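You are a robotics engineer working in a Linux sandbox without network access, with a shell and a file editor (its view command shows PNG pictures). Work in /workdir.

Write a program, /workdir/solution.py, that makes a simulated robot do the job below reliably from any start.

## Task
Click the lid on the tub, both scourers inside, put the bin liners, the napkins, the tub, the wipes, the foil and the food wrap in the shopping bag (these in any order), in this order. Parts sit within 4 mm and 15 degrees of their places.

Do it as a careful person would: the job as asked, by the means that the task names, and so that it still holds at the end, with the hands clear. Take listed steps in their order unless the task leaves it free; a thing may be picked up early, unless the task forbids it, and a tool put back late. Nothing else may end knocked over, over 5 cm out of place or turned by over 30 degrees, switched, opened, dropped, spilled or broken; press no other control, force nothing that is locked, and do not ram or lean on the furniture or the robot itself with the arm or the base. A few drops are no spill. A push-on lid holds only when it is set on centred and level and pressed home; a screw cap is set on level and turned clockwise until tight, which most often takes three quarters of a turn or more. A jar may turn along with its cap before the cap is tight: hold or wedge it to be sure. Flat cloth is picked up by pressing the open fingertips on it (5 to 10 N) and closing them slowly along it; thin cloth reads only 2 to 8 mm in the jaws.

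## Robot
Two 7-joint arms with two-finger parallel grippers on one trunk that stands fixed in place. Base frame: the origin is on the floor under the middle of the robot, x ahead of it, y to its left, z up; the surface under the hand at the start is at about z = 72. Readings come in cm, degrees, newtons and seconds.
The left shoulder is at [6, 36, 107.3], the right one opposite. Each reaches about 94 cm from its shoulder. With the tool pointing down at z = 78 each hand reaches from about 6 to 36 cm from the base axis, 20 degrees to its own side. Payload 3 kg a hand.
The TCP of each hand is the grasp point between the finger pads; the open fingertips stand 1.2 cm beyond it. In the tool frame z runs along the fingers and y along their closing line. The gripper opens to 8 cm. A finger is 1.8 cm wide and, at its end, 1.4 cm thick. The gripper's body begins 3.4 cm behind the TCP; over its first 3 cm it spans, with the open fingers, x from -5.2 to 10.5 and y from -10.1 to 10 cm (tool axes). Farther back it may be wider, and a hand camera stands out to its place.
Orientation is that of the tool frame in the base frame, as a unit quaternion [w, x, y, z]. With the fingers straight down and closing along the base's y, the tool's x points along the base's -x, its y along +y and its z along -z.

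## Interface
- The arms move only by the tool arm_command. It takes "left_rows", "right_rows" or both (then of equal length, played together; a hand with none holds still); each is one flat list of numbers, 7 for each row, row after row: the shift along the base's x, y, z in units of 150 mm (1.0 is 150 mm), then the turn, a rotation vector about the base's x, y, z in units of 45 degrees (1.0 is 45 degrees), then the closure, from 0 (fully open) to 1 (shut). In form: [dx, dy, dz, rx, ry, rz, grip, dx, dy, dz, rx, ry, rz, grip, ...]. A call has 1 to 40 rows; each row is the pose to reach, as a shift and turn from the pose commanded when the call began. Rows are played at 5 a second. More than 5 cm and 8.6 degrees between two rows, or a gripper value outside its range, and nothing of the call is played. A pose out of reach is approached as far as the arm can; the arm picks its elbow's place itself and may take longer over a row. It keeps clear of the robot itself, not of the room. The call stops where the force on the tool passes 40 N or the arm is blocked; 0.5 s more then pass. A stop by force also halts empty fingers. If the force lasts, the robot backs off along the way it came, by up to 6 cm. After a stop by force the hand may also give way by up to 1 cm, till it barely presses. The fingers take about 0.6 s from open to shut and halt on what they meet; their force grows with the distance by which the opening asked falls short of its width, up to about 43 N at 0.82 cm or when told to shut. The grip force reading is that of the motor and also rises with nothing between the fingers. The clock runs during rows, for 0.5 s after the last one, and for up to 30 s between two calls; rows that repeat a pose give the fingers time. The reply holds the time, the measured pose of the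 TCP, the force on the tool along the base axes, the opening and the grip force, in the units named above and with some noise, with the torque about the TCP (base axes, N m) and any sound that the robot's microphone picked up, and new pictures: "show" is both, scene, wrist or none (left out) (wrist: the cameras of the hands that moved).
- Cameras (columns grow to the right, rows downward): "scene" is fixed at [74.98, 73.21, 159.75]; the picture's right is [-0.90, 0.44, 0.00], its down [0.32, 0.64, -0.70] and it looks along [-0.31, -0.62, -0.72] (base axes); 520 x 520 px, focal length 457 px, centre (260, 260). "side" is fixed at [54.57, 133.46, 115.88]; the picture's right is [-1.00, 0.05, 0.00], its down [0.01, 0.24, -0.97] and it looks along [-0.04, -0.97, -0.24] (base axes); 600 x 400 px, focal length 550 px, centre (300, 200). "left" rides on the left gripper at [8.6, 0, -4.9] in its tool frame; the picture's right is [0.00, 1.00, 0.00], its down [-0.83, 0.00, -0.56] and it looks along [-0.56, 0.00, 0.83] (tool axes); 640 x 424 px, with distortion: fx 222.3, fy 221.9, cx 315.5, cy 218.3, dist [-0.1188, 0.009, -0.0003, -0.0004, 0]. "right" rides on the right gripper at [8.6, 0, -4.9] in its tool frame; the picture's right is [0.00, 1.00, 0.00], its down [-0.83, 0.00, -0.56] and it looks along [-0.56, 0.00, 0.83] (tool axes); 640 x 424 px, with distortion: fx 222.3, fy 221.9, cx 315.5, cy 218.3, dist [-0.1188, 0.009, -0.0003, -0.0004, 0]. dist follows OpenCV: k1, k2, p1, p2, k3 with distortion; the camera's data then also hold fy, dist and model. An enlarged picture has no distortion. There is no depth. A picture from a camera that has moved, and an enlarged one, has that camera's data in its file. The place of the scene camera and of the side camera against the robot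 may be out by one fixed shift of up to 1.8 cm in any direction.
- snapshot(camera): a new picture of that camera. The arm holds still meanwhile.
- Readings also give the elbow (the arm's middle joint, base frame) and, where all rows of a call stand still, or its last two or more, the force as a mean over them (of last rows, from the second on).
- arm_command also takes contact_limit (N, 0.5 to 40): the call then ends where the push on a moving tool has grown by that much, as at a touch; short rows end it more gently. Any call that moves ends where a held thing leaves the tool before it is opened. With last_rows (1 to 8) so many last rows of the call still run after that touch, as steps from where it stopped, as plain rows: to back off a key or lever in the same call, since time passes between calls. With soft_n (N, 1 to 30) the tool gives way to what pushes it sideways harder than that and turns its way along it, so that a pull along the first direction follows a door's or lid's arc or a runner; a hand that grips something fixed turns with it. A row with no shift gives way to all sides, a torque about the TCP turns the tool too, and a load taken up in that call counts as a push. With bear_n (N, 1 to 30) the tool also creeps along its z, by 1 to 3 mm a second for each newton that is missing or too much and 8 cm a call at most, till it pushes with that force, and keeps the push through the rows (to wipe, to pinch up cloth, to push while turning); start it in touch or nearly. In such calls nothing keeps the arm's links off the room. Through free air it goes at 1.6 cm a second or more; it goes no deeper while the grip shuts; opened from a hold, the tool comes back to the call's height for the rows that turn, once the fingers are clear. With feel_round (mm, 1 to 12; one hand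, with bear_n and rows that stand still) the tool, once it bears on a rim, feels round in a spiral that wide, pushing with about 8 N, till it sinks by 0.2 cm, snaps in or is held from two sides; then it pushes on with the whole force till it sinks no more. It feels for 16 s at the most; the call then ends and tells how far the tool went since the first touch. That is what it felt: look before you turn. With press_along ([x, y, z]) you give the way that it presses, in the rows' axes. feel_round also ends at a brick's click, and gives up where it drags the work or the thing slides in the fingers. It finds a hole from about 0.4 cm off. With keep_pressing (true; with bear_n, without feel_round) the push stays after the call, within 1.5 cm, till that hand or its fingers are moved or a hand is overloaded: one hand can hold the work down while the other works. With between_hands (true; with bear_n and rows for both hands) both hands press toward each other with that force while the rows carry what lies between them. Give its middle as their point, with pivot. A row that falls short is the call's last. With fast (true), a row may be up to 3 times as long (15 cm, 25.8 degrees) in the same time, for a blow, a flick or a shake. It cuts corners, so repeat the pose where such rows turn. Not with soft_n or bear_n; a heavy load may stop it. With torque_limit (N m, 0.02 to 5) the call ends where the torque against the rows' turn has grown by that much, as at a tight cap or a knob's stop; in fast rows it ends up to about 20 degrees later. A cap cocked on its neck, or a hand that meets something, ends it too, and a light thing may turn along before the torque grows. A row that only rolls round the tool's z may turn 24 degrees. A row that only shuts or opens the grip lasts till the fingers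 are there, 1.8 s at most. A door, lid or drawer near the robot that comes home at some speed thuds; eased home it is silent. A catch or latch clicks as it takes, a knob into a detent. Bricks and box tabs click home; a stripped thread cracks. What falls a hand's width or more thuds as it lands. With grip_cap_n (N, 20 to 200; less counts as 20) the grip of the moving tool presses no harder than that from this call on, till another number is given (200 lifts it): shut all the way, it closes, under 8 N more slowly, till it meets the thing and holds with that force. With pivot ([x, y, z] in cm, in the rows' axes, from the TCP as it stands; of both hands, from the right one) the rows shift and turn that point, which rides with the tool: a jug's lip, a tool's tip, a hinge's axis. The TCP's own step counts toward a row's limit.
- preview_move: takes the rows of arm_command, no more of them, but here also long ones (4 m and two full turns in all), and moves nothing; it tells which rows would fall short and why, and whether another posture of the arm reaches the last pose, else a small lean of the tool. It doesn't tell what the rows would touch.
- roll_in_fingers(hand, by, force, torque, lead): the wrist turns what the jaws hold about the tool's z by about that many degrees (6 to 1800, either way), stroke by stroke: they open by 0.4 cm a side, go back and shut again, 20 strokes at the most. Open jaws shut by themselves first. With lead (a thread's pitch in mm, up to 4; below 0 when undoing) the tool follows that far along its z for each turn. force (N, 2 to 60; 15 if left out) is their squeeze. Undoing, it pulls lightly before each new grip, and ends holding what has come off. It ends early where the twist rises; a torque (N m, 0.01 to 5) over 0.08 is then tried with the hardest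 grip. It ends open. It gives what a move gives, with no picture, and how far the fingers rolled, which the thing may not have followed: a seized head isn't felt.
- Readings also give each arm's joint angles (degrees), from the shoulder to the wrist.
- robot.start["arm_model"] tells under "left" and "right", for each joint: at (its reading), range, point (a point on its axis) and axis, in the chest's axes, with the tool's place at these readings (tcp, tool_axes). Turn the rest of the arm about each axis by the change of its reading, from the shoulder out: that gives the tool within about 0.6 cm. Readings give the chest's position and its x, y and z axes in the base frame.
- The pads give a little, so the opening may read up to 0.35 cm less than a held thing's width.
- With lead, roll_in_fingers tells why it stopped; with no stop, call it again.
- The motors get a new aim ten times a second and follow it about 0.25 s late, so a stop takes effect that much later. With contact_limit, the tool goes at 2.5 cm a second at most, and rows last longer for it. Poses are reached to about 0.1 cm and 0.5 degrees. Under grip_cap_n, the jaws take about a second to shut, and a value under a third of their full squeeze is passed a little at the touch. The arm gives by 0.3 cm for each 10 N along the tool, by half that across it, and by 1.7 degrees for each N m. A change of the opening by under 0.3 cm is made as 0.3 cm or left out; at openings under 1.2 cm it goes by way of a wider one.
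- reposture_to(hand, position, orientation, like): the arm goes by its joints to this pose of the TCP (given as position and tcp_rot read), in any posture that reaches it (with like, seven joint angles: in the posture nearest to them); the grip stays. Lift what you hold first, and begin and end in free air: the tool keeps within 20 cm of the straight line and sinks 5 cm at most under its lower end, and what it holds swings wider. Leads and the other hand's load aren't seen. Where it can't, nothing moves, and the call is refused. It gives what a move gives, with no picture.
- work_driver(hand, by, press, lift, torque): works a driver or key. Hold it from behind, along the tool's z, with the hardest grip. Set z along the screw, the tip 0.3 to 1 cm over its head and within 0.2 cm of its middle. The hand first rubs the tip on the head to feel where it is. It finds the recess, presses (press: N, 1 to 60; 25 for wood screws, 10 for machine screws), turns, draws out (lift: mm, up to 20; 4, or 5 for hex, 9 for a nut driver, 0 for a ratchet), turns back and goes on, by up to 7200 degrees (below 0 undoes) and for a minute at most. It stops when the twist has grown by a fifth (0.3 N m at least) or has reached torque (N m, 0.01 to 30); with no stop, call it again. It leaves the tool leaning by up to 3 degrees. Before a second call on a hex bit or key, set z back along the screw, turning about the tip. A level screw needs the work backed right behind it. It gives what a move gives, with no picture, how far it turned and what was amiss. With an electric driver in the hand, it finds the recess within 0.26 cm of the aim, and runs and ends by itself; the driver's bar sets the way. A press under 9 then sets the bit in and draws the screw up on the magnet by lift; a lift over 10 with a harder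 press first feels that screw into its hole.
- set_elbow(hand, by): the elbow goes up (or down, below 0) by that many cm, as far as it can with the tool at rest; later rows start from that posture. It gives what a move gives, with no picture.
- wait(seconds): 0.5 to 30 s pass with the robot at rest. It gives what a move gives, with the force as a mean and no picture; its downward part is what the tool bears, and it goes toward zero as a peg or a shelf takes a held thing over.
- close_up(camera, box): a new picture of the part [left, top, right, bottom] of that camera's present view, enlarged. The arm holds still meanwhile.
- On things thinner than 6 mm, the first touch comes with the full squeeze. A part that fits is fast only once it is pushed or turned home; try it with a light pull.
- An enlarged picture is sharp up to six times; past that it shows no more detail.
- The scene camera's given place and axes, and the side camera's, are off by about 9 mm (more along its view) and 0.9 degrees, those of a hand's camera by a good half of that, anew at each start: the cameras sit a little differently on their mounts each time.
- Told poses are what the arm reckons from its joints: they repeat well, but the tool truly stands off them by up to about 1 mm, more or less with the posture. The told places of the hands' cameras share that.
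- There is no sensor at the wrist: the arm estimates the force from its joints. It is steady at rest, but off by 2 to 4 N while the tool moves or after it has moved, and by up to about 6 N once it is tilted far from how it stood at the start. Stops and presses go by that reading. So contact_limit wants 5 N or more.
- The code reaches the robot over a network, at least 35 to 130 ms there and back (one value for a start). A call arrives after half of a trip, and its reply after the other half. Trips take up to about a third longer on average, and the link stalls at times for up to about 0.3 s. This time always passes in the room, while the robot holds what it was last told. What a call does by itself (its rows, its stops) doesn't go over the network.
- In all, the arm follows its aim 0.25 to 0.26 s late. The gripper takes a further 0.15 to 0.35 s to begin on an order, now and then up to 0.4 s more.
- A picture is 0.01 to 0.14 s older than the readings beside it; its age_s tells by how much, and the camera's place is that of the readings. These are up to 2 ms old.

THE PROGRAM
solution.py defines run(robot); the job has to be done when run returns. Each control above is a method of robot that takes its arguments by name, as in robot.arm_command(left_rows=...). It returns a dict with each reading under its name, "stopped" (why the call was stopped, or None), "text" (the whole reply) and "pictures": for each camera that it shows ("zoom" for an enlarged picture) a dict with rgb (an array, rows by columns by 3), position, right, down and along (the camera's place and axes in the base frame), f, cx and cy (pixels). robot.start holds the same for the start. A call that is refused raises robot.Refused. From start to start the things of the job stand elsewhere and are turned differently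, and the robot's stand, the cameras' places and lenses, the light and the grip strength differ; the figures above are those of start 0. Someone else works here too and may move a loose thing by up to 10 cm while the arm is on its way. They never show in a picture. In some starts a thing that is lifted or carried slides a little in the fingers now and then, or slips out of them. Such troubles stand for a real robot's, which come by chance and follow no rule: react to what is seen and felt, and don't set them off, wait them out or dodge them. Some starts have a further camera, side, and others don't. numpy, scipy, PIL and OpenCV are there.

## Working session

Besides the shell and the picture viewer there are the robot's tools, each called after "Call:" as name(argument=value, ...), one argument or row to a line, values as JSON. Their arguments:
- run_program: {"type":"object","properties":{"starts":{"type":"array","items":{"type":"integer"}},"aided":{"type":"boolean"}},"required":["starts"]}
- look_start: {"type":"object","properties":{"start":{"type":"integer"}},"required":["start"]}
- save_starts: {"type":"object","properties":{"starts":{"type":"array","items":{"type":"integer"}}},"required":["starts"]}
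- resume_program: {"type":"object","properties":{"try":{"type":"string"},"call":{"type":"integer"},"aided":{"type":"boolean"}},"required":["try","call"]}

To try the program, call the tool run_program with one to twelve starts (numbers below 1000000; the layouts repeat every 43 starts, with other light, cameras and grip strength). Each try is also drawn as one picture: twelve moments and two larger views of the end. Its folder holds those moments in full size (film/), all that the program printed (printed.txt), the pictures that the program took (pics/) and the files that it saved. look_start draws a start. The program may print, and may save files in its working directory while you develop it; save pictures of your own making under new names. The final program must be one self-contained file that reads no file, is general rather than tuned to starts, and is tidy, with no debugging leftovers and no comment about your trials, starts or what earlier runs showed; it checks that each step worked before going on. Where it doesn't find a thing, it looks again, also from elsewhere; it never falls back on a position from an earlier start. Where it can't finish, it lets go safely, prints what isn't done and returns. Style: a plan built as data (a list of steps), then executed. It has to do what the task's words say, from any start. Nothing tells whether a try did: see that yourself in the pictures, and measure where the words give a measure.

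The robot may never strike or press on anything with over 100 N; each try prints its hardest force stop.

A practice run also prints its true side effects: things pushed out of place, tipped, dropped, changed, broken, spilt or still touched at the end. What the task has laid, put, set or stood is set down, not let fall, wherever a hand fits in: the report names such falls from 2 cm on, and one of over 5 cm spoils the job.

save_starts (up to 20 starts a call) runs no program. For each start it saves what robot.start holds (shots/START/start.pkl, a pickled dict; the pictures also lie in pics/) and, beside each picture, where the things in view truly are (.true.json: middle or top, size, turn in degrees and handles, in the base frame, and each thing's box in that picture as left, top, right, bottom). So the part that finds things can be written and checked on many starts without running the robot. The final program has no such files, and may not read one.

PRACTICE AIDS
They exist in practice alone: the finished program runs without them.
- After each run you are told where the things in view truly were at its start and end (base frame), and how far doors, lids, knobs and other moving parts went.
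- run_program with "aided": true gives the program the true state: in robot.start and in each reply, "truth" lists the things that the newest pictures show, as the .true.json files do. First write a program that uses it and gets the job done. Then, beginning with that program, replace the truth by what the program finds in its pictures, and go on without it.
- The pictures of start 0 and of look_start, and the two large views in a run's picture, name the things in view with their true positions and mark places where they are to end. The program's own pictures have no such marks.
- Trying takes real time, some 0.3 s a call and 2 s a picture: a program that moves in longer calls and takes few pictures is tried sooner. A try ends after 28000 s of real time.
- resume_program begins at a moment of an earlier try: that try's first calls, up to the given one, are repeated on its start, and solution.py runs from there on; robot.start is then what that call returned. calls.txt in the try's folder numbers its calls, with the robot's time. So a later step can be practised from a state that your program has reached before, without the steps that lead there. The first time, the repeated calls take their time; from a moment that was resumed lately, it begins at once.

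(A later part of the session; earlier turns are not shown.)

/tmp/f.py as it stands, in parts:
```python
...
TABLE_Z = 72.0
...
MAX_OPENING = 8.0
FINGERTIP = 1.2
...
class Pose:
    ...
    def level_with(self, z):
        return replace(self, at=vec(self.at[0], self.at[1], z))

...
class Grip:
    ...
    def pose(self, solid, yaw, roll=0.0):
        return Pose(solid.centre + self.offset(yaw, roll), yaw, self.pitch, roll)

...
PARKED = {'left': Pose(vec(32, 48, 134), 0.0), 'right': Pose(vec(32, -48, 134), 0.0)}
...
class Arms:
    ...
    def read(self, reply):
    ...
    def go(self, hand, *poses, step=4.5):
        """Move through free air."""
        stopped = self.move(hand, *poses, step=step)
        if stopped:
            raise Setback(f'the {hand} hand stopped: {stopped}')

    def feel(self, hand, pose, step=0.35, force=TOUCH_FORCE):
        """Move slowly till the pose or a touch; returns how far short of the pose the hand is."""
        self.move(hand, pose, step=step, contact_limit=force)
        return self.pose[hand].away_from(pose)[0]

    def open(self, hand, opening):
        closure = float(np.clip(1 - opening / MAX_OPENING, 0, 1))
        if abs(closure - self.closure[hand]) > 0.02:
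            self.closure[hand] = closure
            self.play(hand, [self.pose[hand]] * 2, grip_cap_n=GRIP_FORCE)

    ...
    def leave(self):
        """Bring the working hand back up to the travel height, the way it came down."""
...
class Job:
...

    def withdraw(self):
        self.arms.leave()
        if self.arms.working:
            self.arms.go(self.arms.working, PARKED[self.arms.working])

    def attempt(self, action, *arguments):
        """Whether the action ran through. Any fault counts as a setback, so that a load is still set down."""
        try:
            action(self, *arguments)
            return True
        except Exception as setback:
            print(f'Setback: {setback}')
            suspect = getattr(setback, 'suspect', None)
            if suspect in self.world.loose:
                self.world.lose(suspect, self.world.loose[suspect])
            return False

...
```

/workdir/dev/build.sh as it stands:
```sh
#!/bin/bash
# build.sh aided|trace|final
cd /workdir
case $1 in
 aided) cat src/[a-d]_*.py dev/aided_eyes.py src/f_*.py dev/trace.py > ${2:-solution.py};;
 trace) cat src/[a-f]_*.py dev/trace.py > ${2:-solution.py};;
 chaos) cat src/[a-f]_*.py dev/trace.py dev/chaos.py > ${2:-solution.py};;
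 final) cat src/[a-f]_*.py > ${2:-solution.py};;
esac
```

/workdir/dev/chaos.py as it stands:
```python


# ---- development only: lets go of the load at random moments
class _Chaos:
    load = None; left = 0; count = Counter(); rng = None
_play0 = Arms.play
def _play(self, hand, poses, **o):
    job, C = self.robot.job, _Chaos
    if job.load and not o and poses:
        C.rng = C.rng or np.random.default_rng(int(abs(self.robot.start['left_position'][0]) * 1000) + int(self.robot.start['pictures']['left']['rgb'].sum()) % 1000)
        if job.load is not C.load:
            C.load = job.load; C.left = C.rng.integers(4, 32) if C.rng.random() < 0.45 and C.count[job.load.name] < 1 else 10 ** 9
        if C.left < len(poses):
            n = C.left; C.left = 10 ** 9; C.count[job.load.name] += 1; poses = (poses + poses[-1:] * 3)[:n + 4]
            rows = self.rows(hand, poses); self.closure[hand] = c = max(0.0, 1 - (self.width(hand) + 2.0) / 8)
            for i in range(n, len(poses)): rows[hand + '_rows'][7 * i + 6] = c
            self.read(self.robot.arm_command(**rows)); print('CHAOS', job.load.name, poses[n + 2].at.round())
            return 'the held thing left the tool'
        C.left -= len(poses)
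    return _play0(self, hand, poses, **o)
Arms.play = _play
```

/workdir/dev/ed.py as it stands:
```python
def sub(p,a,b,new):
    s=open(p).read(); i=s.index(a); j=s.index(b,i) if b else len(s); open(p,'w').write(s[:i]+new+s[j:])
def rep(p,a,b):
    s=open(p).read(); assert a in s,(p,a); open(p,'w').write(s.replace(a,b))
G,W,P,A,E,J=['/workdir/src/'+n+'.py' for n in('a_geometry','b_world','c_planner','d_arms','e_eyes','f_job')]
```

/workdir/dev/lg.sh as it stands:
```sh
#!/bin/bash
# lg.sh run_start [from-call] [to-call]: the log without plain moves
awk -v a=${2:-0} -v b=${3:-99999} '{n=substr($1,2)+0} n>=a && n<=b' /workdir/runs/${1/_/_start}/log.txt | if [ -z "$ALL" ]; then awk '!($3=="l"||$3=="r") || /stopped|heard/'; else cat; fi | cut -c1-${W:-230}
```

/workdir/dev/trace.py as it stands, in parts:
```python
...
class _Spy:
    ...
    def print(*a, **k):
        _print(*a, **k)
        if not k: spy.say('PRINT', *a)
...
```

```bash
cd /workdir; n=$(grep "met something" runs/084_start248/log.txt | head -1 | cut -d' ' -f1 | tr -d '#'); ALL=1 W=210 dev/lg.sh 084_248 $((n-14)) $((n+8)); echo; n=$(grep "no way into" runs/084_start219/log.txt | head -1 | cut -d' ' -f1 | tr -d '#'); W=210 dev/lg.sh 084_219 $((n-26)) $((n+42))
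```

```text
#59 t=79.3 l 2 [39.47, 2.71, 75.57] F [0.1, 0.1, 1.3] w 6.77 ff 0.2 q [32, 29, 14, 146, 15, -10, -32] 
#60 t=80.8 l 4 [39.48, 2.72, 79.05] F [0.3, 0.5, 0.5] w 6.77 ff 0.1 q [32, 22, 14, 149, 15, -5, -32] 
#61 t=82.2 l 3 [39.42, 2.61, 82.73] F [0.7, -0.1, 0.5] w 6.77 ff 0.0 q [30, 15, 16, 150, 16, 0, -31] 
#62 t=82.2 seen 0.6s tub (38.3,4.8,119) d0.14 e0.16 {'first scourer': 1, 'second scourer': -1}  
#62 t=82.2 ===== set_lid_on []
#64 t=82.2 transfer 0.2s lid left c0.3 [71.5  5.4 74.2] y-100 p0 r0 o8.0 0.0 step[0. 0.]
#65 t=86.0 l 9 [71.61, 5.42, 81.36] F [-0.5, 0.0, 0.7] w 6.77 ff 0.0 q [19, 50, 7, 82, -7, 48, -72] 
#66 t=86.0 seen 1.5s lid (71.3,5.5,80) d0.15 e0.20; bin line (71.3,-8.9,139) d0.39 e0.16 {'first scourer': 1, 'second scourer': -1}  
#68 t=86.0 transfer 0.1s lid left c0.2 [71.3  5.5 74.2] y-100 p0 r0 o8.0 0.0 step[0. 0.]
#69 t=88.9 l 1 [71.58, 5.39, 81.39] F [-0.5, 0.4, 0.2] w 6.77 ff 0.0 q [19, 50, 7, 82, -7, 48, -71] 
#70 t=90.3 l 2 [71.49, 5.45, 81.38] F [-0.4, 0.4, 1.0] w 7.97 ff 0.0 q [19, 50, 7, 83, -7, 48, -71] 
#71 t=91.6 l 3 [71.34, 5.46, 77.86] F [0.2, -0.3, 1.4] w 7.97 ff 0.0 q [20, 53, 7, 81, -8, 46, -71] 
#72 t=91.6 LASTLOOK lid | merit 0.95 seen 1.00 doubt 0.14 shift 0.02
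#73 t=94.6 l 12 [71.4, 5.43, 76.17] F [-0.8, 0.8, 1.7] w 7.97 ff 0.1 q [20, 55, 6, 81, -8, 44, -71] {'contact_limit': 8} stopped in row 8 (left hand): the force on the tool changed by as much as was asked; the 
#73 t=94.6 PRINT Setback: the fingers met something over the lid
#73 t=94.6 ===== recover []
#74 t=97.3 l 10 [71.49, 5.51, 97.95] F [-0.9, 0.3, -1.1] w 7.97 ff 0.0 q [18, 37, 10, 79, -6, 65, -72] 
#75 t=97.3 seen 1.0s lid (76.8,5.7,78) d0.24 e0.16; bin line (71.2,-9.0,140) d0.32 e0.16 {'first scourer': 1, 'second scourer': -1}  
#75 t=97.3 ===== set_lid_on []
#77 t=97.3 transfer 0.3s lid left c1.0 [76.8  5.7 74.2] y-102 p0 r0 o8.0 0.0 step[0. 0.]
#78 t=100.3 l 3 [76.74, 5.72, 98.02] F [-0.7, -0.5, 1.6] w 7.97 ff 0.1 q [18, 48, 9, 59, -7, 73, -76] 
#79 t=100.3 seen 1.0s lid (76.8,5.8,77) d0.24 e0.13 {'first scourer': 1, 'second scourer': -1}  
#81 t=100.3 transfer 0.0s lid left c1.0 [76.8  5.8 74.2] y-103 p0 r0 o8.0 0.0 step[0. 0.]

#268 t=368.3 viewpoint 0.0s right [ 63.1   4.9 112.1] y-30 p0 r0
#270 t=370.6 seen 0.4s bag (61.4,6.0,-0) d0.30 e0.39  droop [] 
#270 t=370.6 ===== put_in_bag ['napkins']
#272 t=370.6 transfer 0.7s napkins right c4.3 [ 70.4 -21.5  74.8] y109 p0 r0 o8.0 0.0 step[0. 0.]
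#275 t=378.4 seen 0.6s napkins (70.5,-21.6,109) d0.21 e0.10   
#277 t=378.4 transfer 0.1s napkins right c4.1 [ 70.5 -21.6  74.8] y109 p0 r0 o8.0 0.0 step[0. 0.]
#279 t=381.3 seen 0.6s napkins (70.4,-21.6,108) d0.16 e0.13   
#281 t=381.3 transfer 0.0s napkins right c4.0 [ 70.4 -21.6  74.8] y108 p0 r0 o8.0 0.0 step[0. 0.]
#284 t=384.4 LASTLOOK napkins | merit 0.89 seen 1.00 doubt 0.16 shift 0.06
#287 t=391.5 r 2 [70.48, -21.66, 74.75] F [-0.3, -0.3, 1.8] w 4.32 ff 3.0 q [3, 48, 10, 98, -13, 35, -88]  stopped in row 2 (right hand): the held thing left the tool; the commanded pose is now the measured one
#291 t=395.0 placement 0.0s napkins right c4.0 [66.3  9.3 79.6] y-0 p0 r0 o6.3 0.0 step[-1.5 -1. ]
#294 t=401.2 seen 0.1s @bin lin (59.4,13.1,41) d0.23 e0.26   
#294 t=401.2 placement 0.0s napkins None
#294 t=401.2 PRINT Setback: there is no way into the bag for the napkins in this grip
#294 t=401.2 ===== recover []
#294 t=401.2 free_spots 5.1s napkins ('left', 'right') 80
#295 t=401.2 placement 0.4s napkins right c1.4 [ 78.8 -17.1  74.8] y-0 p0 r0 o8.0 0.0 step[0. 0.]
#297 t=410.1 seen 0.1s    
#298 t=410.1 placement 0.5s napkins right c1.3 [ 78.8 -17.1  74.8] y-0 p0 r0 o8.0 0.0 step[0. 0.]
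#300 t=412.9 seen 0.0s    
#301 t=412.9 placement 0.5s napkins right c1.3 [ 78.8 -17.1  74.8] y-0 p0 r0 o8.0 0.0 step[0. 0.]
#308 t=423.7 seen 1.1s napkins (78.7,-17.2,-1) d0.16 e0.20   
#310 t=426.7 seen 0.6s    
#310 t=426.7 ===== fold_handle_out []
#311 t=426.7 viewpoint 0.0s right [ 63.2   6.  112.1] y0 p0 r0
#313 t=429.8 seen 0.3s bag (61.3,5.8,-1) d0.30 e0.40  droop [] 
#313 t=429.8 ===== put_in_bag ['napkins']
#313 t=429.8 transfer 0.6s napkins None
#315 t=429.8 transfer 0.6s napkins right c7.3 [ 79.9 -17.2  74.8] y-1 p-15 r0 o8.0 1.2 step[0. 0.]
#317 t=434.4 seen 0.1s    
#319 t=434.4 transfer 0.0s napkins right c7.1 [ 79.9 -17.2  74.8] y-1 p-15 r0 o8.0 1.2 step[0. 0.]
#321 t=436.8 seen 0.6s napkins (78.7,-17.2,-1) d0.16 e0.18   
#323 t=436.8 transfer 0.0s napkins right c7.0 [ 79.9 -17.2  74.8] y-1 p-15 r0 o8.0 1.2 step[0. 0.]
#328 t=446.4 r 2 [79.88, -17.14, 74.73] F [0.2, 0.4, 0.6] w 4.32 ff 3.0 q [16, 59, -2, 80, -6, 26, 22]  stopped in row 2 (right hand): the held thing left the tool; the commanded pose is now the measured one
#332 t=449.9 placement 0.0s napkins right c5.9 [67.5  8.3 79.3] y-1 p-15 r0 o6.3 1.2 step[-1.5 -0.8]
#335 t=454.4 seen 0.5s    
#336 t=454.4 placement 0.0s napkins right c5.9 [67.5  8.3 79.3] y-1 p-15 r0 o6.3 1.2 step[-1.5 -0.8]
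```

```bash
cd /workdir; python3 - <<'E'
exec(open('dev/ed.py').read())
sub(J,'''    def withdraw(self):''','''    def attempt(self''','''    def withdraw(self):
        """Park the working hand; anything still in it is first lowered onto what lies beneath."""
        arms, hand = self.arms, self.arms.working
        if hand is None:
            return
        if self.load:
            arms.feel(hand, arms.pose[hand].level_with(TABLE_Z + FINGERTIP), step=0.5)
            arms.open(hand, MAX_OPENING)
            self.load = arms.way = None
        arms.leave()
        arms.go(hand, PARKED[hand])

''')
E
dev/build.sh final /tmp/f.py; awk 'length>120{print FILENAME": "FNR}' /tmp/f.py; python3 -m pyflakes /tmp/f.py 2>&1 | head; python3 - <<'E'
import re,ast,collections
s=open('/tmp/f.py').read(); t=ast.parse(s)
names=[n.name for n in ast.walk(t) if isinstance(n,(ast.FunctionDef,ast.ClassDef))]+[x.id for n in t.body if isinstance(n,ast.Assign) for tg in n.targets for x in ast.walk(tg) if isinstance(x,ast.Name)]+[a.asname or a.name for n in t.body if isinstance(n,(ast.Import,ast.ImportFrom)) for a in n.names]
print([n for n in set(names) if len(re.findall(r'\b'+n+r'\b',s))<2]); print(len(s.splitlines()),'lines'); print([l.strip() for l in s.splitlines() if 'print(' in l or 'open(\'' in l or 'truth' in l])
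E
grep -n "#" /tmp/f.py | grep -v "# ----" | cut -c1-170
```

```text
python3.13: No module named pyflakes
['run']
2008 lines
["print(f'Set down in the bag, but not to be made out there: the {name}')", "print(f'Setback: {setback}')", "print('Not done: ' + '; '.join(step.title for step in undone) if undone else 'Done.')"]
22:UNCHECKED = 1.0         # the doubt about a place that no picture has borne out yet
71:    proof: float = 1.0      # the merit of the best match that has shown it to be there
226:    depth: float            # how far under its top the TCP takes it
228:    squeeze: float = None   # how far the jaws press into a thing that gives
229:    tilt: float = 0.0       # how far off level it is carried
230:    fins: float = 0.0       # the length of its flat ends, which neither bear nor give a hold
231:    period: int = 180       # the turn after which it looks the same
250:POCKET_OFFSET = 2.38        # of each pocket from the middle of the tub
257:# A slot is x, y and heading in the bag's frame, and the height of its layer. The hand is nearly
258:# as wide as the bag, so the things lie crosswise in three layers about the middle. The tub
259:# comes last, since a push on it or on what it lies on can spring its lid.
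283:    loose: dict = field(default_factory=dict)       # things on the table
284:    packed: dict = field(default_factory=dict)      # things in the bag, in the bag's frame
285:    seated: dict = field(default_factory=dict)      # scourers in the tub: -1 or 1, the end
286:    covered: bool = False                           # whether the lid lies on the tub
287:    drooping: list = None                           # handles over the opening, if known: 1 near, -1 far
386:    tilt: float = 0.0       # how much further the hand leans once the thing is lifted
433:ASKEW = list(product((0, 24, -24, 12, -12), (0, 12, -12)))       # turns and rolls off square to a box
436:ROLLING_STROKE, ROLLING_GAIN = 8.0, 2.7      # a stroke over the top of a roll, and how far that rolls it
437:# The way of the fingers that fold a handle out: distance inside its wall, height and lean of the hand.
438:# Close to the shoulder the hand has to lean, and so to end higher. It must not turn: a twisted strap snags.
821:        self.working = None     # the hand in use
822:        self.way = None         # the way that it has come down
973:# Hue, its tolerance and the least saturation of each product colour.
978:SHAPE_SLACK = 0.3       # how far a real outline may stray from its model
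1076:    score: float = 0.0      # how much of the outlines in sight the picture bears out
1077:    weakest: float = 0.0    # the score of the part that fits worst
1078:    seen: float = 0.0       # how much is in sight of the part that is most hidden
1168:# The outlines by which each thing is known, about its middle; the first is the one searched for.
1181:# A box that has fallen onto its side or its top shows a stripe along an upper edge instead of its mark.
1183:MARKED = ('lid', 'foil', 'food wrap')       # things whose first outline is a mark on their top
1320:            # A lid that is still loose may lie askew, so the tub and the lid's label are matched apart.
1541:    facing: float = 1.0     # -1 where its heading is opposite to the hand's
1552:        self.round = 0      # how often the present step has been tried before
1986:    vital: bool = True      # whether the later steps have to wait for it
2005:        # What was hemmed in or hidden may be free, now that other things are gone.
```

```bash
cd /workdir; python3 dev/resume.py 075_81 288 "job.load=Load('foil',KINDS['foil'].at(0,0,0),Grip(0,1.2,0)); arms.closure[hand]=1.0; print(job.attempt(Job.withdraw)); return"
```

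```text
resume at 288 put_in_bag ['foil'] load None
```

Call:
resume_program(
  try="075_start81",
  call=298,
  aided=true,
)

```text
start 81: the program ran to its end; ended at 429 s after 5 calls; force stops 0; side effects: none; picture: runs/085_start81/film.png
truly, at the start (base frame, cm): tub middle [43.1, 12.1, 73.0], turned 23.0 degrees; steel scourer middle [57.8, 3.0, 73.7], turned 45.0 degrees; steel scourer middle [30.3, 13.7, 73.7], turned -59.0 degrees; tub lid middle [56.5, 27.0, 73.4], turned 38.0 degrees; bin liners middle [77.0, 5.7, 74.6], turned -172.0 degrees; shopping bag middle [42.4, -14.0, 79.2]; napkins middle [71.2, -36.4, 74.1], turned 43.0 degrees; wipes middle [53.4, -60.5, 73.6], turned 73.0 degrees; foil middle [29.8, -49.8, 74.1], turned -93.0 degrees; food wrap middle [43.1, -44.5, 74.1], turned -146.0 degrees
truly, at the end (base frame, cm): tub middle [42.9, 11.9, 73.0], turned 57.0 degrees; steel scourer middle [41.6, 9.8, 74.1], turned 44.0 degrees; steel scourer middle [44.3, 14.0, 74.1], turned -64.0 degrees; tub lid middle [42.9, 11.9, 74.9], turned 57.0 degrees; bin liners middle [38.7, -6.0, 74.6], turned -46.0 degrees; shopping bag middle [41.7, -13.9, 79.3]; napkins middle [71.2, -36.4, 74.1], turned 43.0 degrees; wipes middle [53.4, -60.5, 73.6], turned 73.0 degrees; foil middle [35.1, -49.7, 74.1], turned -93.0 degrees; food wrap middle [42.4, -21.0, 74.1], turned -51.0 degrees
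True
end 429.3
```

```bash
cd /workdir; dev/build.sh final; cp solution.py dev/fallback_086.py; rm -rf /tmp/src_086; cp -r src /tmp/src_086; tail -12 solution.py; md5sum solution.py
```

```text
    *(Step(f'bag the {name}', Job.put_in_bag, Job.is_bagged, (name,), vital=False) for name in SLOTS),
]


def run(robot):
    job = Job(robot)
    undone = job.carry_out(PLAN)
    if undone and not job.load:
        # What was hemmed in or hidden may be free, now that other things are gone.
        undone = job.carry_out(PLAN)
    job.attempt(Job.withdraw)
    print('Not done: ' + '; '.join(step.title for step in undone) if undone else 'Done.')
fd9855850f96f3f597c54ece7fbd4d7a  solution.py
```

Call:
run_program(
  starts=[1000,1001,1002,1003,1004,1005,1006,1007,1008,1009,1010,1011],
)

```text
start 1000: the program ran to its end; ended at 530 s after 408 calls; force stops 0; side effects: none; picture: runs/086_start1000/film.png
truly, at the start (base frame, cm): tub middle [35.8, 16.4, 73.0], turned -168.0 degrees; steel scourer middle [38.3, 34.2, 73.7], turned -141.0 degrees; steel scourer middle [34.5, 25.0, 73.7], turned -17.0 degrees; tub lid middle [61.0, 26.4, 73.4], turned -79.0 degrees; bin liners middle [52.0, 7.9, 74.6], turned 161.0 degrees; shopping bag middle [42.4, -14.0, 79.2]; napkins middle [58.1, -28.5, 74.1], turned -96.0 degrees; wipes middle [70.3, -48.7, 73.6], turned 159.0 degrees; foil middle [31.5, -57.0, 74.1], turned 85.0 degrees; food wrap middle [40.3, -43.2, 74.1], turned 169.0 degrees
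truly, at the end (base frame, cm): tub middle [43.9, -15.4, 81.0], turned -141.0 degrees; steel scourer middle [42.0, -17.2, 81.9], turned -105.0 degrees; steel scourer middle [45.8, -14.1, 82.2], turned -17.0 degrees; tub lid middle [43.9, -15.6, 82.8], turned -141.0 degrees; bin liners middle [36.9, -4.6, 74.6], turned 133.0 degrees; shopping bag middle [41.9, -14.3, 79.3]; napkins middle [45.8, -11.0, 78.3]; wipes middle [42.7, -18.9, 77.8]; foil middle [41.5, -13.1, 74.2], turned 40.0 degrees; food wrap middle [42.2, -21.1, 74.2], turned 129.0 degrees
Setback: the place of the wipes has changed
Done.

start 1001: the program ran to its end; ended at 495 s after 378 calls; force stops 0; side effects: none; picture: runs/086_start1001/film.png
truly, at the start (base frame, cm): tub middle [69.3, 23.3, 73.0], turned -108.0 degrees; steel scourer middle [50.6, 34.2, 73.7], turned 61.0 degrees; steel scourer middle [52.4, 19.6, 73.7], turned 50.0 degrees; tub lid middle [64.0, 38.0, 73.4], turned -130.0 degrees; bin liners middle [80.4, 18.6, 74.6], turned 107.0 degrees; shopping bag middle [62.4, -4.0, 79.2]; napkins middle [85.0, -24.4, 74.1], turned 144.0 degrees; wipes middle [84.2, -50.6, 73.6], turned 31.0 degrees; foil middle [52.6, -41.1, 74.1], turned -95.0 degrees; food wrap middle [60.5, -41.1, 74.1], turned -174.0 degrees
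truly, at the end (base frame, cm): tub middle [63.3, -4.8, 81.0], turned 39.0 degrees; steel scourer middle [61.4, -6.6, 81.9], turned -143.0 degrees; steel scourer middle [65.1, -3.5, 82.2], turned -153.0 degrees; tub lid middle [63.3, -5.0, 82.8], turned 39.0 degrees; bin liners middle [58.7, 4.1, 74.6], turned -46.0 degrees; shopping bag middle [61.8, -4.0, 79.3]; napkins middle [65.6, -0.5, 78.3]; wipes middle [62.1, -8.4, 77.8]; foil middle [61.4, -2.8, 74.2], turned -138.0 degrees; food wrap middle [61.9, -10.9, 74.2], turned 128.0 degrees
Setback: the place of the tub has changed
Done.

start 1002: the program ran to its end; ended at 482 s after 374 calls; force stops 0; side effects: none; picture: runs/086_start1002/film.png
truly, at the start (base frame, cm): tub middle [55.5, 19.8, 73.0], turned -29.0 degrees; steel scourer middle [41.7, 16.4, 73.7], turned 20.0 degrees; steel scourer middle [56.0, 40.0, 73.7], turned -85.0 degrees; tub lid middle [45.2, 33.5, 73.4], turned -9.0 degrees; bin liners middle [75.2, 20.2, 74.6], turned -157.0 degrees; shopping bag middle [52.4, -4.0, 79.2]; napkins middle [67.8, -33.1, 74.1], turned -118.0 degrees; wipes middle [65.3, -49.0, 73.6], turned 130.0 degrees; foil middle [42.2, -40.0, 74.1], turned -93.0 degrees; food wrap middle [52.5, -39.8, 74.1], turned -167.0 degrees
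truly, at the end (base frame, cm): tub middle [53.9, -4.6, 81.0], turned 41.0 degrees; steel scourer middle [55.7, -3.2, 82.2], turned 152.0 degrees; steel scourer middle [52.0, -6.5, 81.9], turned 52.0 degrees; tub lid middle [53.9, -4.8, 82.8], turned 41.0 degrees; bin liners middle [48.2, 4.6, 74.6], turned 134.0 degrees; shopping bag middle [51.7, -4.0, 79.3]; napkins middle [55.2, -0.5, 78.3]; wipes middle [52.1, -8.4, 77.8]; foil middle [51.2, -2.8, 74.1], turned -139.0 degrees; food wrap middle [52.2, -11.4, 74.2], turned -51.0 degrees
Done.

start 1003: the program ran to its end; ended at 578 s after 450 calls; force stops 0; side effects: none; picture: runs/086_start1003/film.png
truly, at the start (base frame, cm): tub middle [69.6, 9.3, 73.0], turned 56.0 degrees; steel scourer middle [49.3, 32.4, 73.7], turned -153.0 degrees; steel scourer middle [40.4, 15.7, 73.7], turned 147.0 degrees; tub lid middle [68.8, 24.9, 73.4], turned -34.0 degrees; bin liners middle [47.9, 22.5, 74.6], turned -2.0 degrees; shopping bag middle [52.4, -4.0, 79.2]; napkins middle [72.3, -21.6, 74.1], turned -153.0 degrees; wipes middle [68.7, -40.5, 73.6], turned 156.0 degrees; foil middle [43.0, -40.5, 74.1], turned -81.0 degrees; food wrap middle [50.8, -37.7, 74.1], turned -180.0 degrees
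truly, at the end (base frame, cm): tub middle [53.2, -4.7, 81.0], turned -138.0 degrees; steel scourer middle [51.4, -6.6, 81.9], turned 8.0 degrees; steel scourer middle [55.1, -3.3, 82.2], turned -148.0 degrees; tub lid middle [53.2, -4.9, 82.9], turned 42.0 degrees; bin liners middle [48.8, 3.8, 74.6], turned -46.0 degrees; shopping bag middle [51.7, -3.9, 79.3]; napkins middle [55.3, -0.5, 78.3]; wipes middle [52.3, -8.5, 77.8]; foil middle [51.4, -2.9, 74.1], turned 43.0 degrees; food wrap middle [52.3, -10.8, 74.2], turned 129.0 degrees
Done.

start 1004: the program ran to its end; ended at 482 s after 376 calls; force stops 0; side effects: none; picture: runs/086_start1004/film.png
truly, at the start (base frame, cm): tub middle [68.2, 35.7, 73.0], turned -47.0 degrees; steel scourer middle [74.6, 23.5, 73.7], turned 7.0 degrees; steel scourer middle [51.2, 21.6, 73.7], turned 28.0 degrees; tub lid middle [55.0, 35.9, 73.4], turned 0.0 degrees; bin liners middle [61.9, 20.5, 74.6], turned -36.0 degrees; shopping bag middle [62.4, -4.0, 79.2]; napkins middle [85.1, -22.2, 74.1], turned 40.0 degrees; wipes middle [91.0, -37.6, 73.6], turned 77.0 degrees; foil middle [50.7, -36.5, 74.1], turned -97.0 degrees; food wrap middle [59.4, -32.5, 74.1], turned 178.0 degrees
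truly, at the end (base frame, cm): tub middle [63.5, -4.3, 81.0], turned 40.0 degrees; steel scourer middle [65.4, -3.1, 82.2], turned 97.0 degrees; steel scourer middle [61.6, -6.2, 81.9], turned 96.0 degrees; tub lid middle [63.6, -4.6, 82.8], turned 40.0 degrees; bin liners middle [58.6, 4.0, 74.6], turned -46.0 degrees; shopping bag middle [61.6, -3.7, 79.3]; napkins middle [65.6, -0.2, 78.3]; wipes middle [62.1, -8.3, 77.8]; foil middle [61.4, -2.7, 74.2], turned -139.0 degrees; food wrap middle [62.4, -11.5, 74.2], turned 129.0 degrees
Done.

start 1005: the program ran to its end; ended at 599 s after 405 calls; force stops 0; side effects: none; picture: runs/086_start1005/film.png
truly, at the start (base frame, cm): tub middle [53.8, 9.1, 73.0], turned -77.0 degrees; steel scourer middle [72.7, -3.3, 73.7], turned 98.0 degrees; steel scourer middle [55.5, -5.7, 73.7], turned -105.0 degrees; tub lid middle [41.1, 11.7, 73.4], turned -25.0 degrees; bin liners middle [46.5, -8.1, 74.6], turned -85.0 degrees; shopping bag middle [47.5, -29.0, 79.2]; napkins middle [59.1, -52.3, 74.1], turned 38.0 degrees; wipes middle [57.6, -66.7, 73.6], turned -67.0 degrees; foil middle [36.6, -70.0, 74.1], turned -77.0 degrees; food wrap middle [46.5, -60.3, 74.1], turned 178.0 degrees
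truly, at the end (base frame, cm): tub middle [48.6, -29.9, 81.1], turned -140.0 degrees; steel scourer middle [46.9, -31.8, 82.0], turned 143.0 degrees; steel scourer middle [50.6, -28.6, 82.2], turned -83.0 degrees; tub lid middle [48.7, -30.2, 82.9], turned -140.0 degrees; bin liners middle [44.0, -20.8, 74.6], turned -46.0 degrees; shopping bag middle [46.7, -29.0, 79.3]; napkins middle [50.6, -26.5, 78.3]; wipes middle [47.1, -33.9, 77.8]; foil middle [46.6, -27.9, 74.2], turned -138.0 degrees; food wrap middle [47.7, -36.3, 74.2], turned 129.0 degrees
Done.

start 1006: the program ran to its end; ended at 577 s after 430 calls; force stops 0; side effects: none; picture: runs/086_start1006/film.png
truly, at the start (base frame, cm): tub middle [42.0, -23.0, 73.0], turned 10.0 degrees; steel scourer middle [31.4, -20.7, 73.7], turned 47.0 degrees; steel scourer middle [37.2, -9.9, 73.7], turned -93.0 degrees; tub lid middle [55.8, -1.2, 73.4], turned -158.0 degrees; bin liners middle [60.7, -11.8, 74.6], turned -65.0 degrees; shopping bag middle [42.5, -44.0, 79.2]; napkins middle [60.6, -58.9, 74.1], turned 86.0 degrees; wipes middle [56.5, -87.8, 73.6], turned 146.0 degrees; foil middle [32.0, -82.9, 74.1], turned 90.0 degrees; food wrap middle [38.5, -72.6, 74.1], turned -177.0 degrees
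truly, at the end (base frame, cm): tub middle [44.1, -45.2, 81.0], turned 39.0 degrees; steel scourer middle [46.1, -44.0, 82.1], turned 140.0 degrees; steel scourer middle [42.4, -47.0, 81.9], turned -84.0 degrees; tub lid middle [44.2, -45.4, 82.8], turned -141.0 degrees; bin liners middle [37.8, -34.5, 74.6], turned 134.0 degrees; shopping bag middle [41.7, -44.0, 79.3]; napkins middle [45.8, -40.7, 78.3]; wipes middle [42.6, -48.7, 77.8]; foil middle [41.5, -42.3, 74.1], turned -138.0 degrees; food wrap middle [42.6, -50.3, 74.2], turned 128.0 degrees
Setback: the place of the foil has changed
Done.

start 1007: the program ran to its end; ended at 747 s after 519 calls; force stops 0; side effects: none; picture: runs/086_start1007/film.png
truly, at the start (base frame, cm): tub middle [60.7, 37.8, 73.0], turned 3.0 degrees; steel scourer middle [45.9, 40.1, 73.7], turned -108.0 degrees; steel scourer middle [46.6, 24.4, 73.7], turned 115.0 degrees; tub lid middle [68.0, 16.0, 73.4], turned -17.0 degrees; bin liners middle [48.0, 49.8, 74.6], turned -109.0 degrees; shopping bag middle [47.4, 1.0, 79.2]; napkins middle [67.0, -13.0, 74.1], turned 151.0 degrees; wipes middle [63.4, -40.2, 73.6], turned -93.0 degrees; foil middle [39.7, -31.8, 74.1], turned -84.0 degrees; food wrap middle [49.3, -26.9, 74.1], turned 7.0 degrees
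truly, at the end (base frame, cm): tub middle [59.9, 38.0, 73.0], turned 4.0 degrees; steel scourer middle [57.5, 38.0, 74.1], turned -142.0 degrees; steel scourer middle [62.3, 38.1, 74.1], turned 29.0 degrees; tub lid middle [58.8, 38.8, 75.5], turned 4.0 degrees; bin liners middle [48.0, 49.8, 74.6], turned -109.0 degrees; shopping bag middle [47.4, 1.0, 79.3]; napkins middle [67.0, -13.0, 74.1], turned 151.0 degrees; wipes middle [63.4, -40.2, 73.6], turned -93.0 degrees; foil middle [39.7, -31.8, 74.1], turned -84.0 degrees; food wrap middle [49.3, -26.9, 74.1], turned 7.0 degrees
Setback: the lid slipped out
Setback: the fingers met something over the closed tub
Setback: no sign of the closed tub on the table
Setback: no sign of the closed tub on the table
Setback: no sign of the closed tub on the table
Setback: no sign of the closed tub on the table
Setback: no sign of the closed tub on the table
Setback: no sign of the closed tub on the table
Setback: no sign of the closed tub on the table
Setback: no sign of the closed tub on the table
Setback: no sign of the closed tub on the table
Not done: click the lid home; fold the handles out of the way; bag the food wrap; bag the bin liners; bag the foil; bag the wipes; bag the napkins; bag the closed tub

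start 1008: the program ran to its end; ended at 464 s after 382 calls; force stops 0; side effects: none; picture: runs/086_start1008/film.png
truly, at the start (base frame, cm): tub middle [68.1, 27.3, 73.0], turned 23.0 degrees; steel scourer middle [53.7, 29.1, 73.7], turned 88.0 degrees; steel scourer middle [45.8, 26.3, 73.7], turned 134.0 degrees; tub lid middle [57.4, 39.8, 73.4], turned 141.0 degrees; bin liners middle [85.6, 33.1, 74.6], turned 126.0 degrees; shopping bag middle [57.4, 1.0, 79.2]; napkins middle [79.9, -18.1, 74.1], turned 35.0 degrees; wipes middle [63.0, -39.4, 73.6], turned 1.0 degrees; foil middle [53.3, -33.9, 74.1], turned 75.0 degrees; food wrap middle [78.7, -42.4, 74.1], turned 26.0 degrees
truly, at the end (base frame, cm): tub middle [59.0, 0.4, 81.1], turned -144.0 degrees; steel scourer middle [57.1, -1.2, 82.0], turned -57.0 degrees; steel scourer middle [61.0, 1.6, 82.2], turned -67.0 degrees; tub lid middle [59.1, 0.2, 82.9], turned 36.0 degrees; bin liners middle [53.7, 8.8, 74.6], turned -46.0 degrees; shopping bag middle [56.7, 1.1, 79.3]; napkins middle [60.8, 4.4, 78.3]; wipes middle [57.3, -3.4, 77.8]; foil middle [56.7, 2.0, 74.1], turned 41.0 degrees; food wrap middle [57.6, -6.3, 74.2], turned -51.0 degrees
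Setback: the wipes slipped out
Done.

start 1009: the program ran to its end; ended at 510 s after 379 calls; force stops 0; side effects: none; picture: runs/086_start1009/film.png
truly, at the start (base frame, cm): tub middle [52.2, 20.9, 73.0], turned 18.0 degrees; steel scourer middle [49.0, 35.8, 73.7], turned -23.0 degrees; steel scourer middle [34.5, 35.3, 73.7], turned 113.0 degrees; tub lid middle [30.9, 22.1, 73.4], turned -104.0 degrees; bin liners middle [67.5, 15.5, 74.6], turned 36.0 degrees; shopping bag middle [42.4, -4.0, 79.2]; napkins middle [63.2, -21.9, 74.1], turned -98.0 degrees; wipes middle [48.6, -49.3, 73.6], turned -176.0 degrees; foil middle [33.5, -40.2, 74.1], turned -95.0 degrees; food wrap middle [40.7, -36.5, 74.1], turned 179.0 degrees
truly, at the end (base frame, cm): tub middle [43.2, -5.1, 81.0], turned 39.0 degrees; steel scourer middle [45.2, -3.9, 82.2], turned -17.0 degrees; steel scourer middle [41.4, -6.9, 81.9], turned 118.0 degrees; tub lid middle [43.3, -5.3, 82.8], turned -142.0 degrees; bin liners middle [38.7, 3.7, 74.6], turned -46.0 degrees; shopping bag middle [41.7, -4.0, 79.3]; napkins middle [45.5, -0.6, 78.3]; wipes middle [42.0, -8.3, 77.8]; foil middle [41.4, -3.0, 74.1], turned 42.0 degrees; food wrap middle [42.0, -10.8, 74.2], turned -51.0 degrees
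Done.

start 1010: the program ran to its end; ended at 516 s after 399 calls; force stops 0; side effects: none; picture: runs/086_start1010/film.png
truly, at the start (base frame, cm): tub middle [63.0, 14.9, 73.0], turned 81.0 degrees; steel scourer middle [38.3, 36.1, 73.7], turned 53.0 degrees; steel scourer middle [47.0, 22.2, 73.7], turned -112.0 degrees; tub lid middle [51.1, 42.1, 73.4], turned -163.0 degrees; bin liners middle [68.1, 30.4, 74.6], turned -114.0 degrees; shopping bag middle [47.4, 1.0, 79.2]; napkins middle [72.6, -14.9, 74.1], turned -153.0 degrees; wipes middle [54.7, -42.8, 73.6], turned -175.0 degrees; foil middle [38.8, -30.2, 74.1], turned -87.0 degrees; food wrap middle [45.5, -28.2, 74.1], turned 179.0 degrees
truly, at the end (base frame, cm): tub middle [48.4, 0.4, 81.0], turned -141.0 degrees; steel scourer middle [46.5, -1.4, 81.9], turned 118.0 degrees; steel scourer middle [50.4, 1.7, 82.1], turned 21.0 degrees; tub lid middle [48.5, 0.2, 82.8], turned -141.0 degrees; bin liners middle [43.2, 9.3, 74.6], turned -45.0 degrees; shopping bag middle [46.0, 1.5, 79.3]; napkins middle [49.9, 4.9, 78.3]; wipes middle [46.8, -3.1, 77.8]; foil middle [46.1, 2.6, 74.1], turned -137.0 degrees; food wrap middle [46.9, -5.6, 74.2], turned 130.0 degrees
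Done.

start 1011: the program ran to its end; ended at 454 s after 365 calls; force stops 0; side effects: shop wipes was dropped, not set down; wipes was let fall 8 cm into its place; picture: runs/086_start1011/film.png
truly, at the start (base frame, cm): tub middle [35.9, 21.6, 73.0], turned -102.0 degrees; steel scourer middle [57.0, 29.9, 73.7], turned -77.0 degrees; steel scourer middle [32.2, 35.4, 73.7], turned 72.0 degrees; tub lid middle [47.6, 27.1, 73.4], turned -110.0 degrees; bin liners middle [63.3, 13.3, 74.6], turned 153.0 degrees; shopping bag middle [42.4, -4.0, 79.2]; napkins middle [53.4, -24.1, 74.1], turned 8.0 degrees; wipes middle [67.0, -41.3, 73.6], turned -176.0 degrees; foil middle [32.0, -41.0, 74.1], turned 94.0 degrees; food wrap middle [42.3, -39.3, 74.1], turned 179.0 degrees
truly, at the end (base frame, cm): tub middle [44.0, -4.8, 81.0], turned -143.0 degrees; steel scourer middle [42.1, -6.5, 82.0], turned -63.0 degrees; steel scourer middle [46.0, -3.5, 82.2], turned -64.0 degrees; tub lid middle [44.1, -5.0, 82.8], turned -143.0 degrees; bin liners middle [38.7, 4.0, 74.6], turned -46.0 degrees; shopping bag middle [41.7, -3.9, 79.3]; napkins middle [45.4, -0.7, 78.3]; wipes middle [41.8, -8.4, 77.8]; foil middle [41.5, -3.0, 74.2], turned -137.0 degrees; food wrap middle [41.9, -11.3, 74.2], turned 129.0 degrees
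Setback: the place of the foil has changed
Setback: the right hand stopped: stopped in row 6 (right hand): the held thing left the tool; the commanded pose is now the measured one
Done.
```

```bash
cd /workdir; md5sum solution.py; cat runs/086_start1007/printed.txt | head -5; ls runs/086_start1007/pics/*.png | xargs -n1 basename | head -45 | tr '\n' ' '; echo; ls runs/086_start1011/pics/*.png | xargs -n1 basename | tail -32 | tr '\n' ' '; echo; awk '{printf "%s:%s:%s ", $1,$2,substr($4,1,4)}' runs/086_start1011/calls.txt | tr ' ' '\n' | sed -n 240,300p | tr '\n' ' '
```

```text
fd9855850f96f3f597c54ece7fbd4d7a  solution.py
Setback: the lid slipped out
Setback: the fingers met something over the closed tub
Setback: no sign of the closed tub on the table
Setback: no sign of the closed tub on the table
Setback: no sign of the closed tub on the table
000_left.png 000_right.png 000_scene.png 000_side.png 005_right.png 009_right.png 014_left.png 018_left.png 023_left.png 030_left.png 038_left.png 048_left.png 053_left.png 058_left.png 067_left.png 077_left.png 082_left.png 089_left.png 099_left.png 104_left.png 108_left.png 123_left.png 126_left.png 135_left.png 138_left.png 143_left.png 147_left.png 150_left.png 155_left.png 158_left.png 162_left.png 166_left.png 170_left.png 173_left.png 177_left.png 180_left.png 186_right.png 189_right.png 193_right.png 196_right.png 197_right.png 201_left.png 205_left.png 208_left.png 211_left.png 
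208_left.png 214_left.png 223_left.png 233_left.png 236_left.png 242_left.png 246_left.png 252_left.png 255_left.png 264_right.png 268_right.png 282_right.png 292_right.png 295_right.png 301_right.png 305_right.png 310_right.png 320_right.png 327_right.png 330_right.png 334_right.png 339_right.png 345_right.png 356_right.png 365_right.png 368_right.png 376_left.png 380_left.png 385_left.png 395_left.png 404_left.png 407_left.png 
240:309.4:arm_ 241:310.6:arm_ 242:311.7:arm_ 243:311.8:prev 244:313.7:arm_ 245:318.3:arm_ 246:318.3:snap 247:318.9:prev 248:319.7:arm_ 249:322.6:arm_ 250:325.3:arm_ 251:326.7:arm_ 252:328.4:arm_ 253:329.2:arm_ 254:331.0:arm_ 255:331.0:snap 256:331.5:prev 257:333.1:arm_ 258:333.1:snap 259:333.7:prev 260:333.7:prev 261:336.7:arm_ 262:338.1:arm_ 263:338.1:snap 264:338.9:prev 265:338.9:prev 266:340.7:arm_ 267:340.7:snap 268:341.8:prev 269:341.9:prev 270:342.7:arm_ 271:343.8:arm_ 272:343.9:snap 273:347.4:arm_ 274:349.0:arm_ 275:350.6:arm_ 276:351.9:arm_ 277:353.1:arm_ 278:353.1:prev 279:354.9:arm_ 280:358.7:arm_ 281:358.8:snap 282:359.0:prev 283:359.8:arm_ 284:361.5:arm_ 285:362.6:arm_ 286:364.2:arm_ 287:365.4:arm_ 288:365.4:snap 289:367.1:prev 290:368.6:arm_ 291:368.7:snap 292:370.1:prev 293:370.2:prev 294:372.4:arm_ 295:372.4:snap 296:372.7:prev 297:372.8:prev 298:374.5:arm_ 299:374.6:snap 300:374.7:prev xargs: basename: terminated by signal 13
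```

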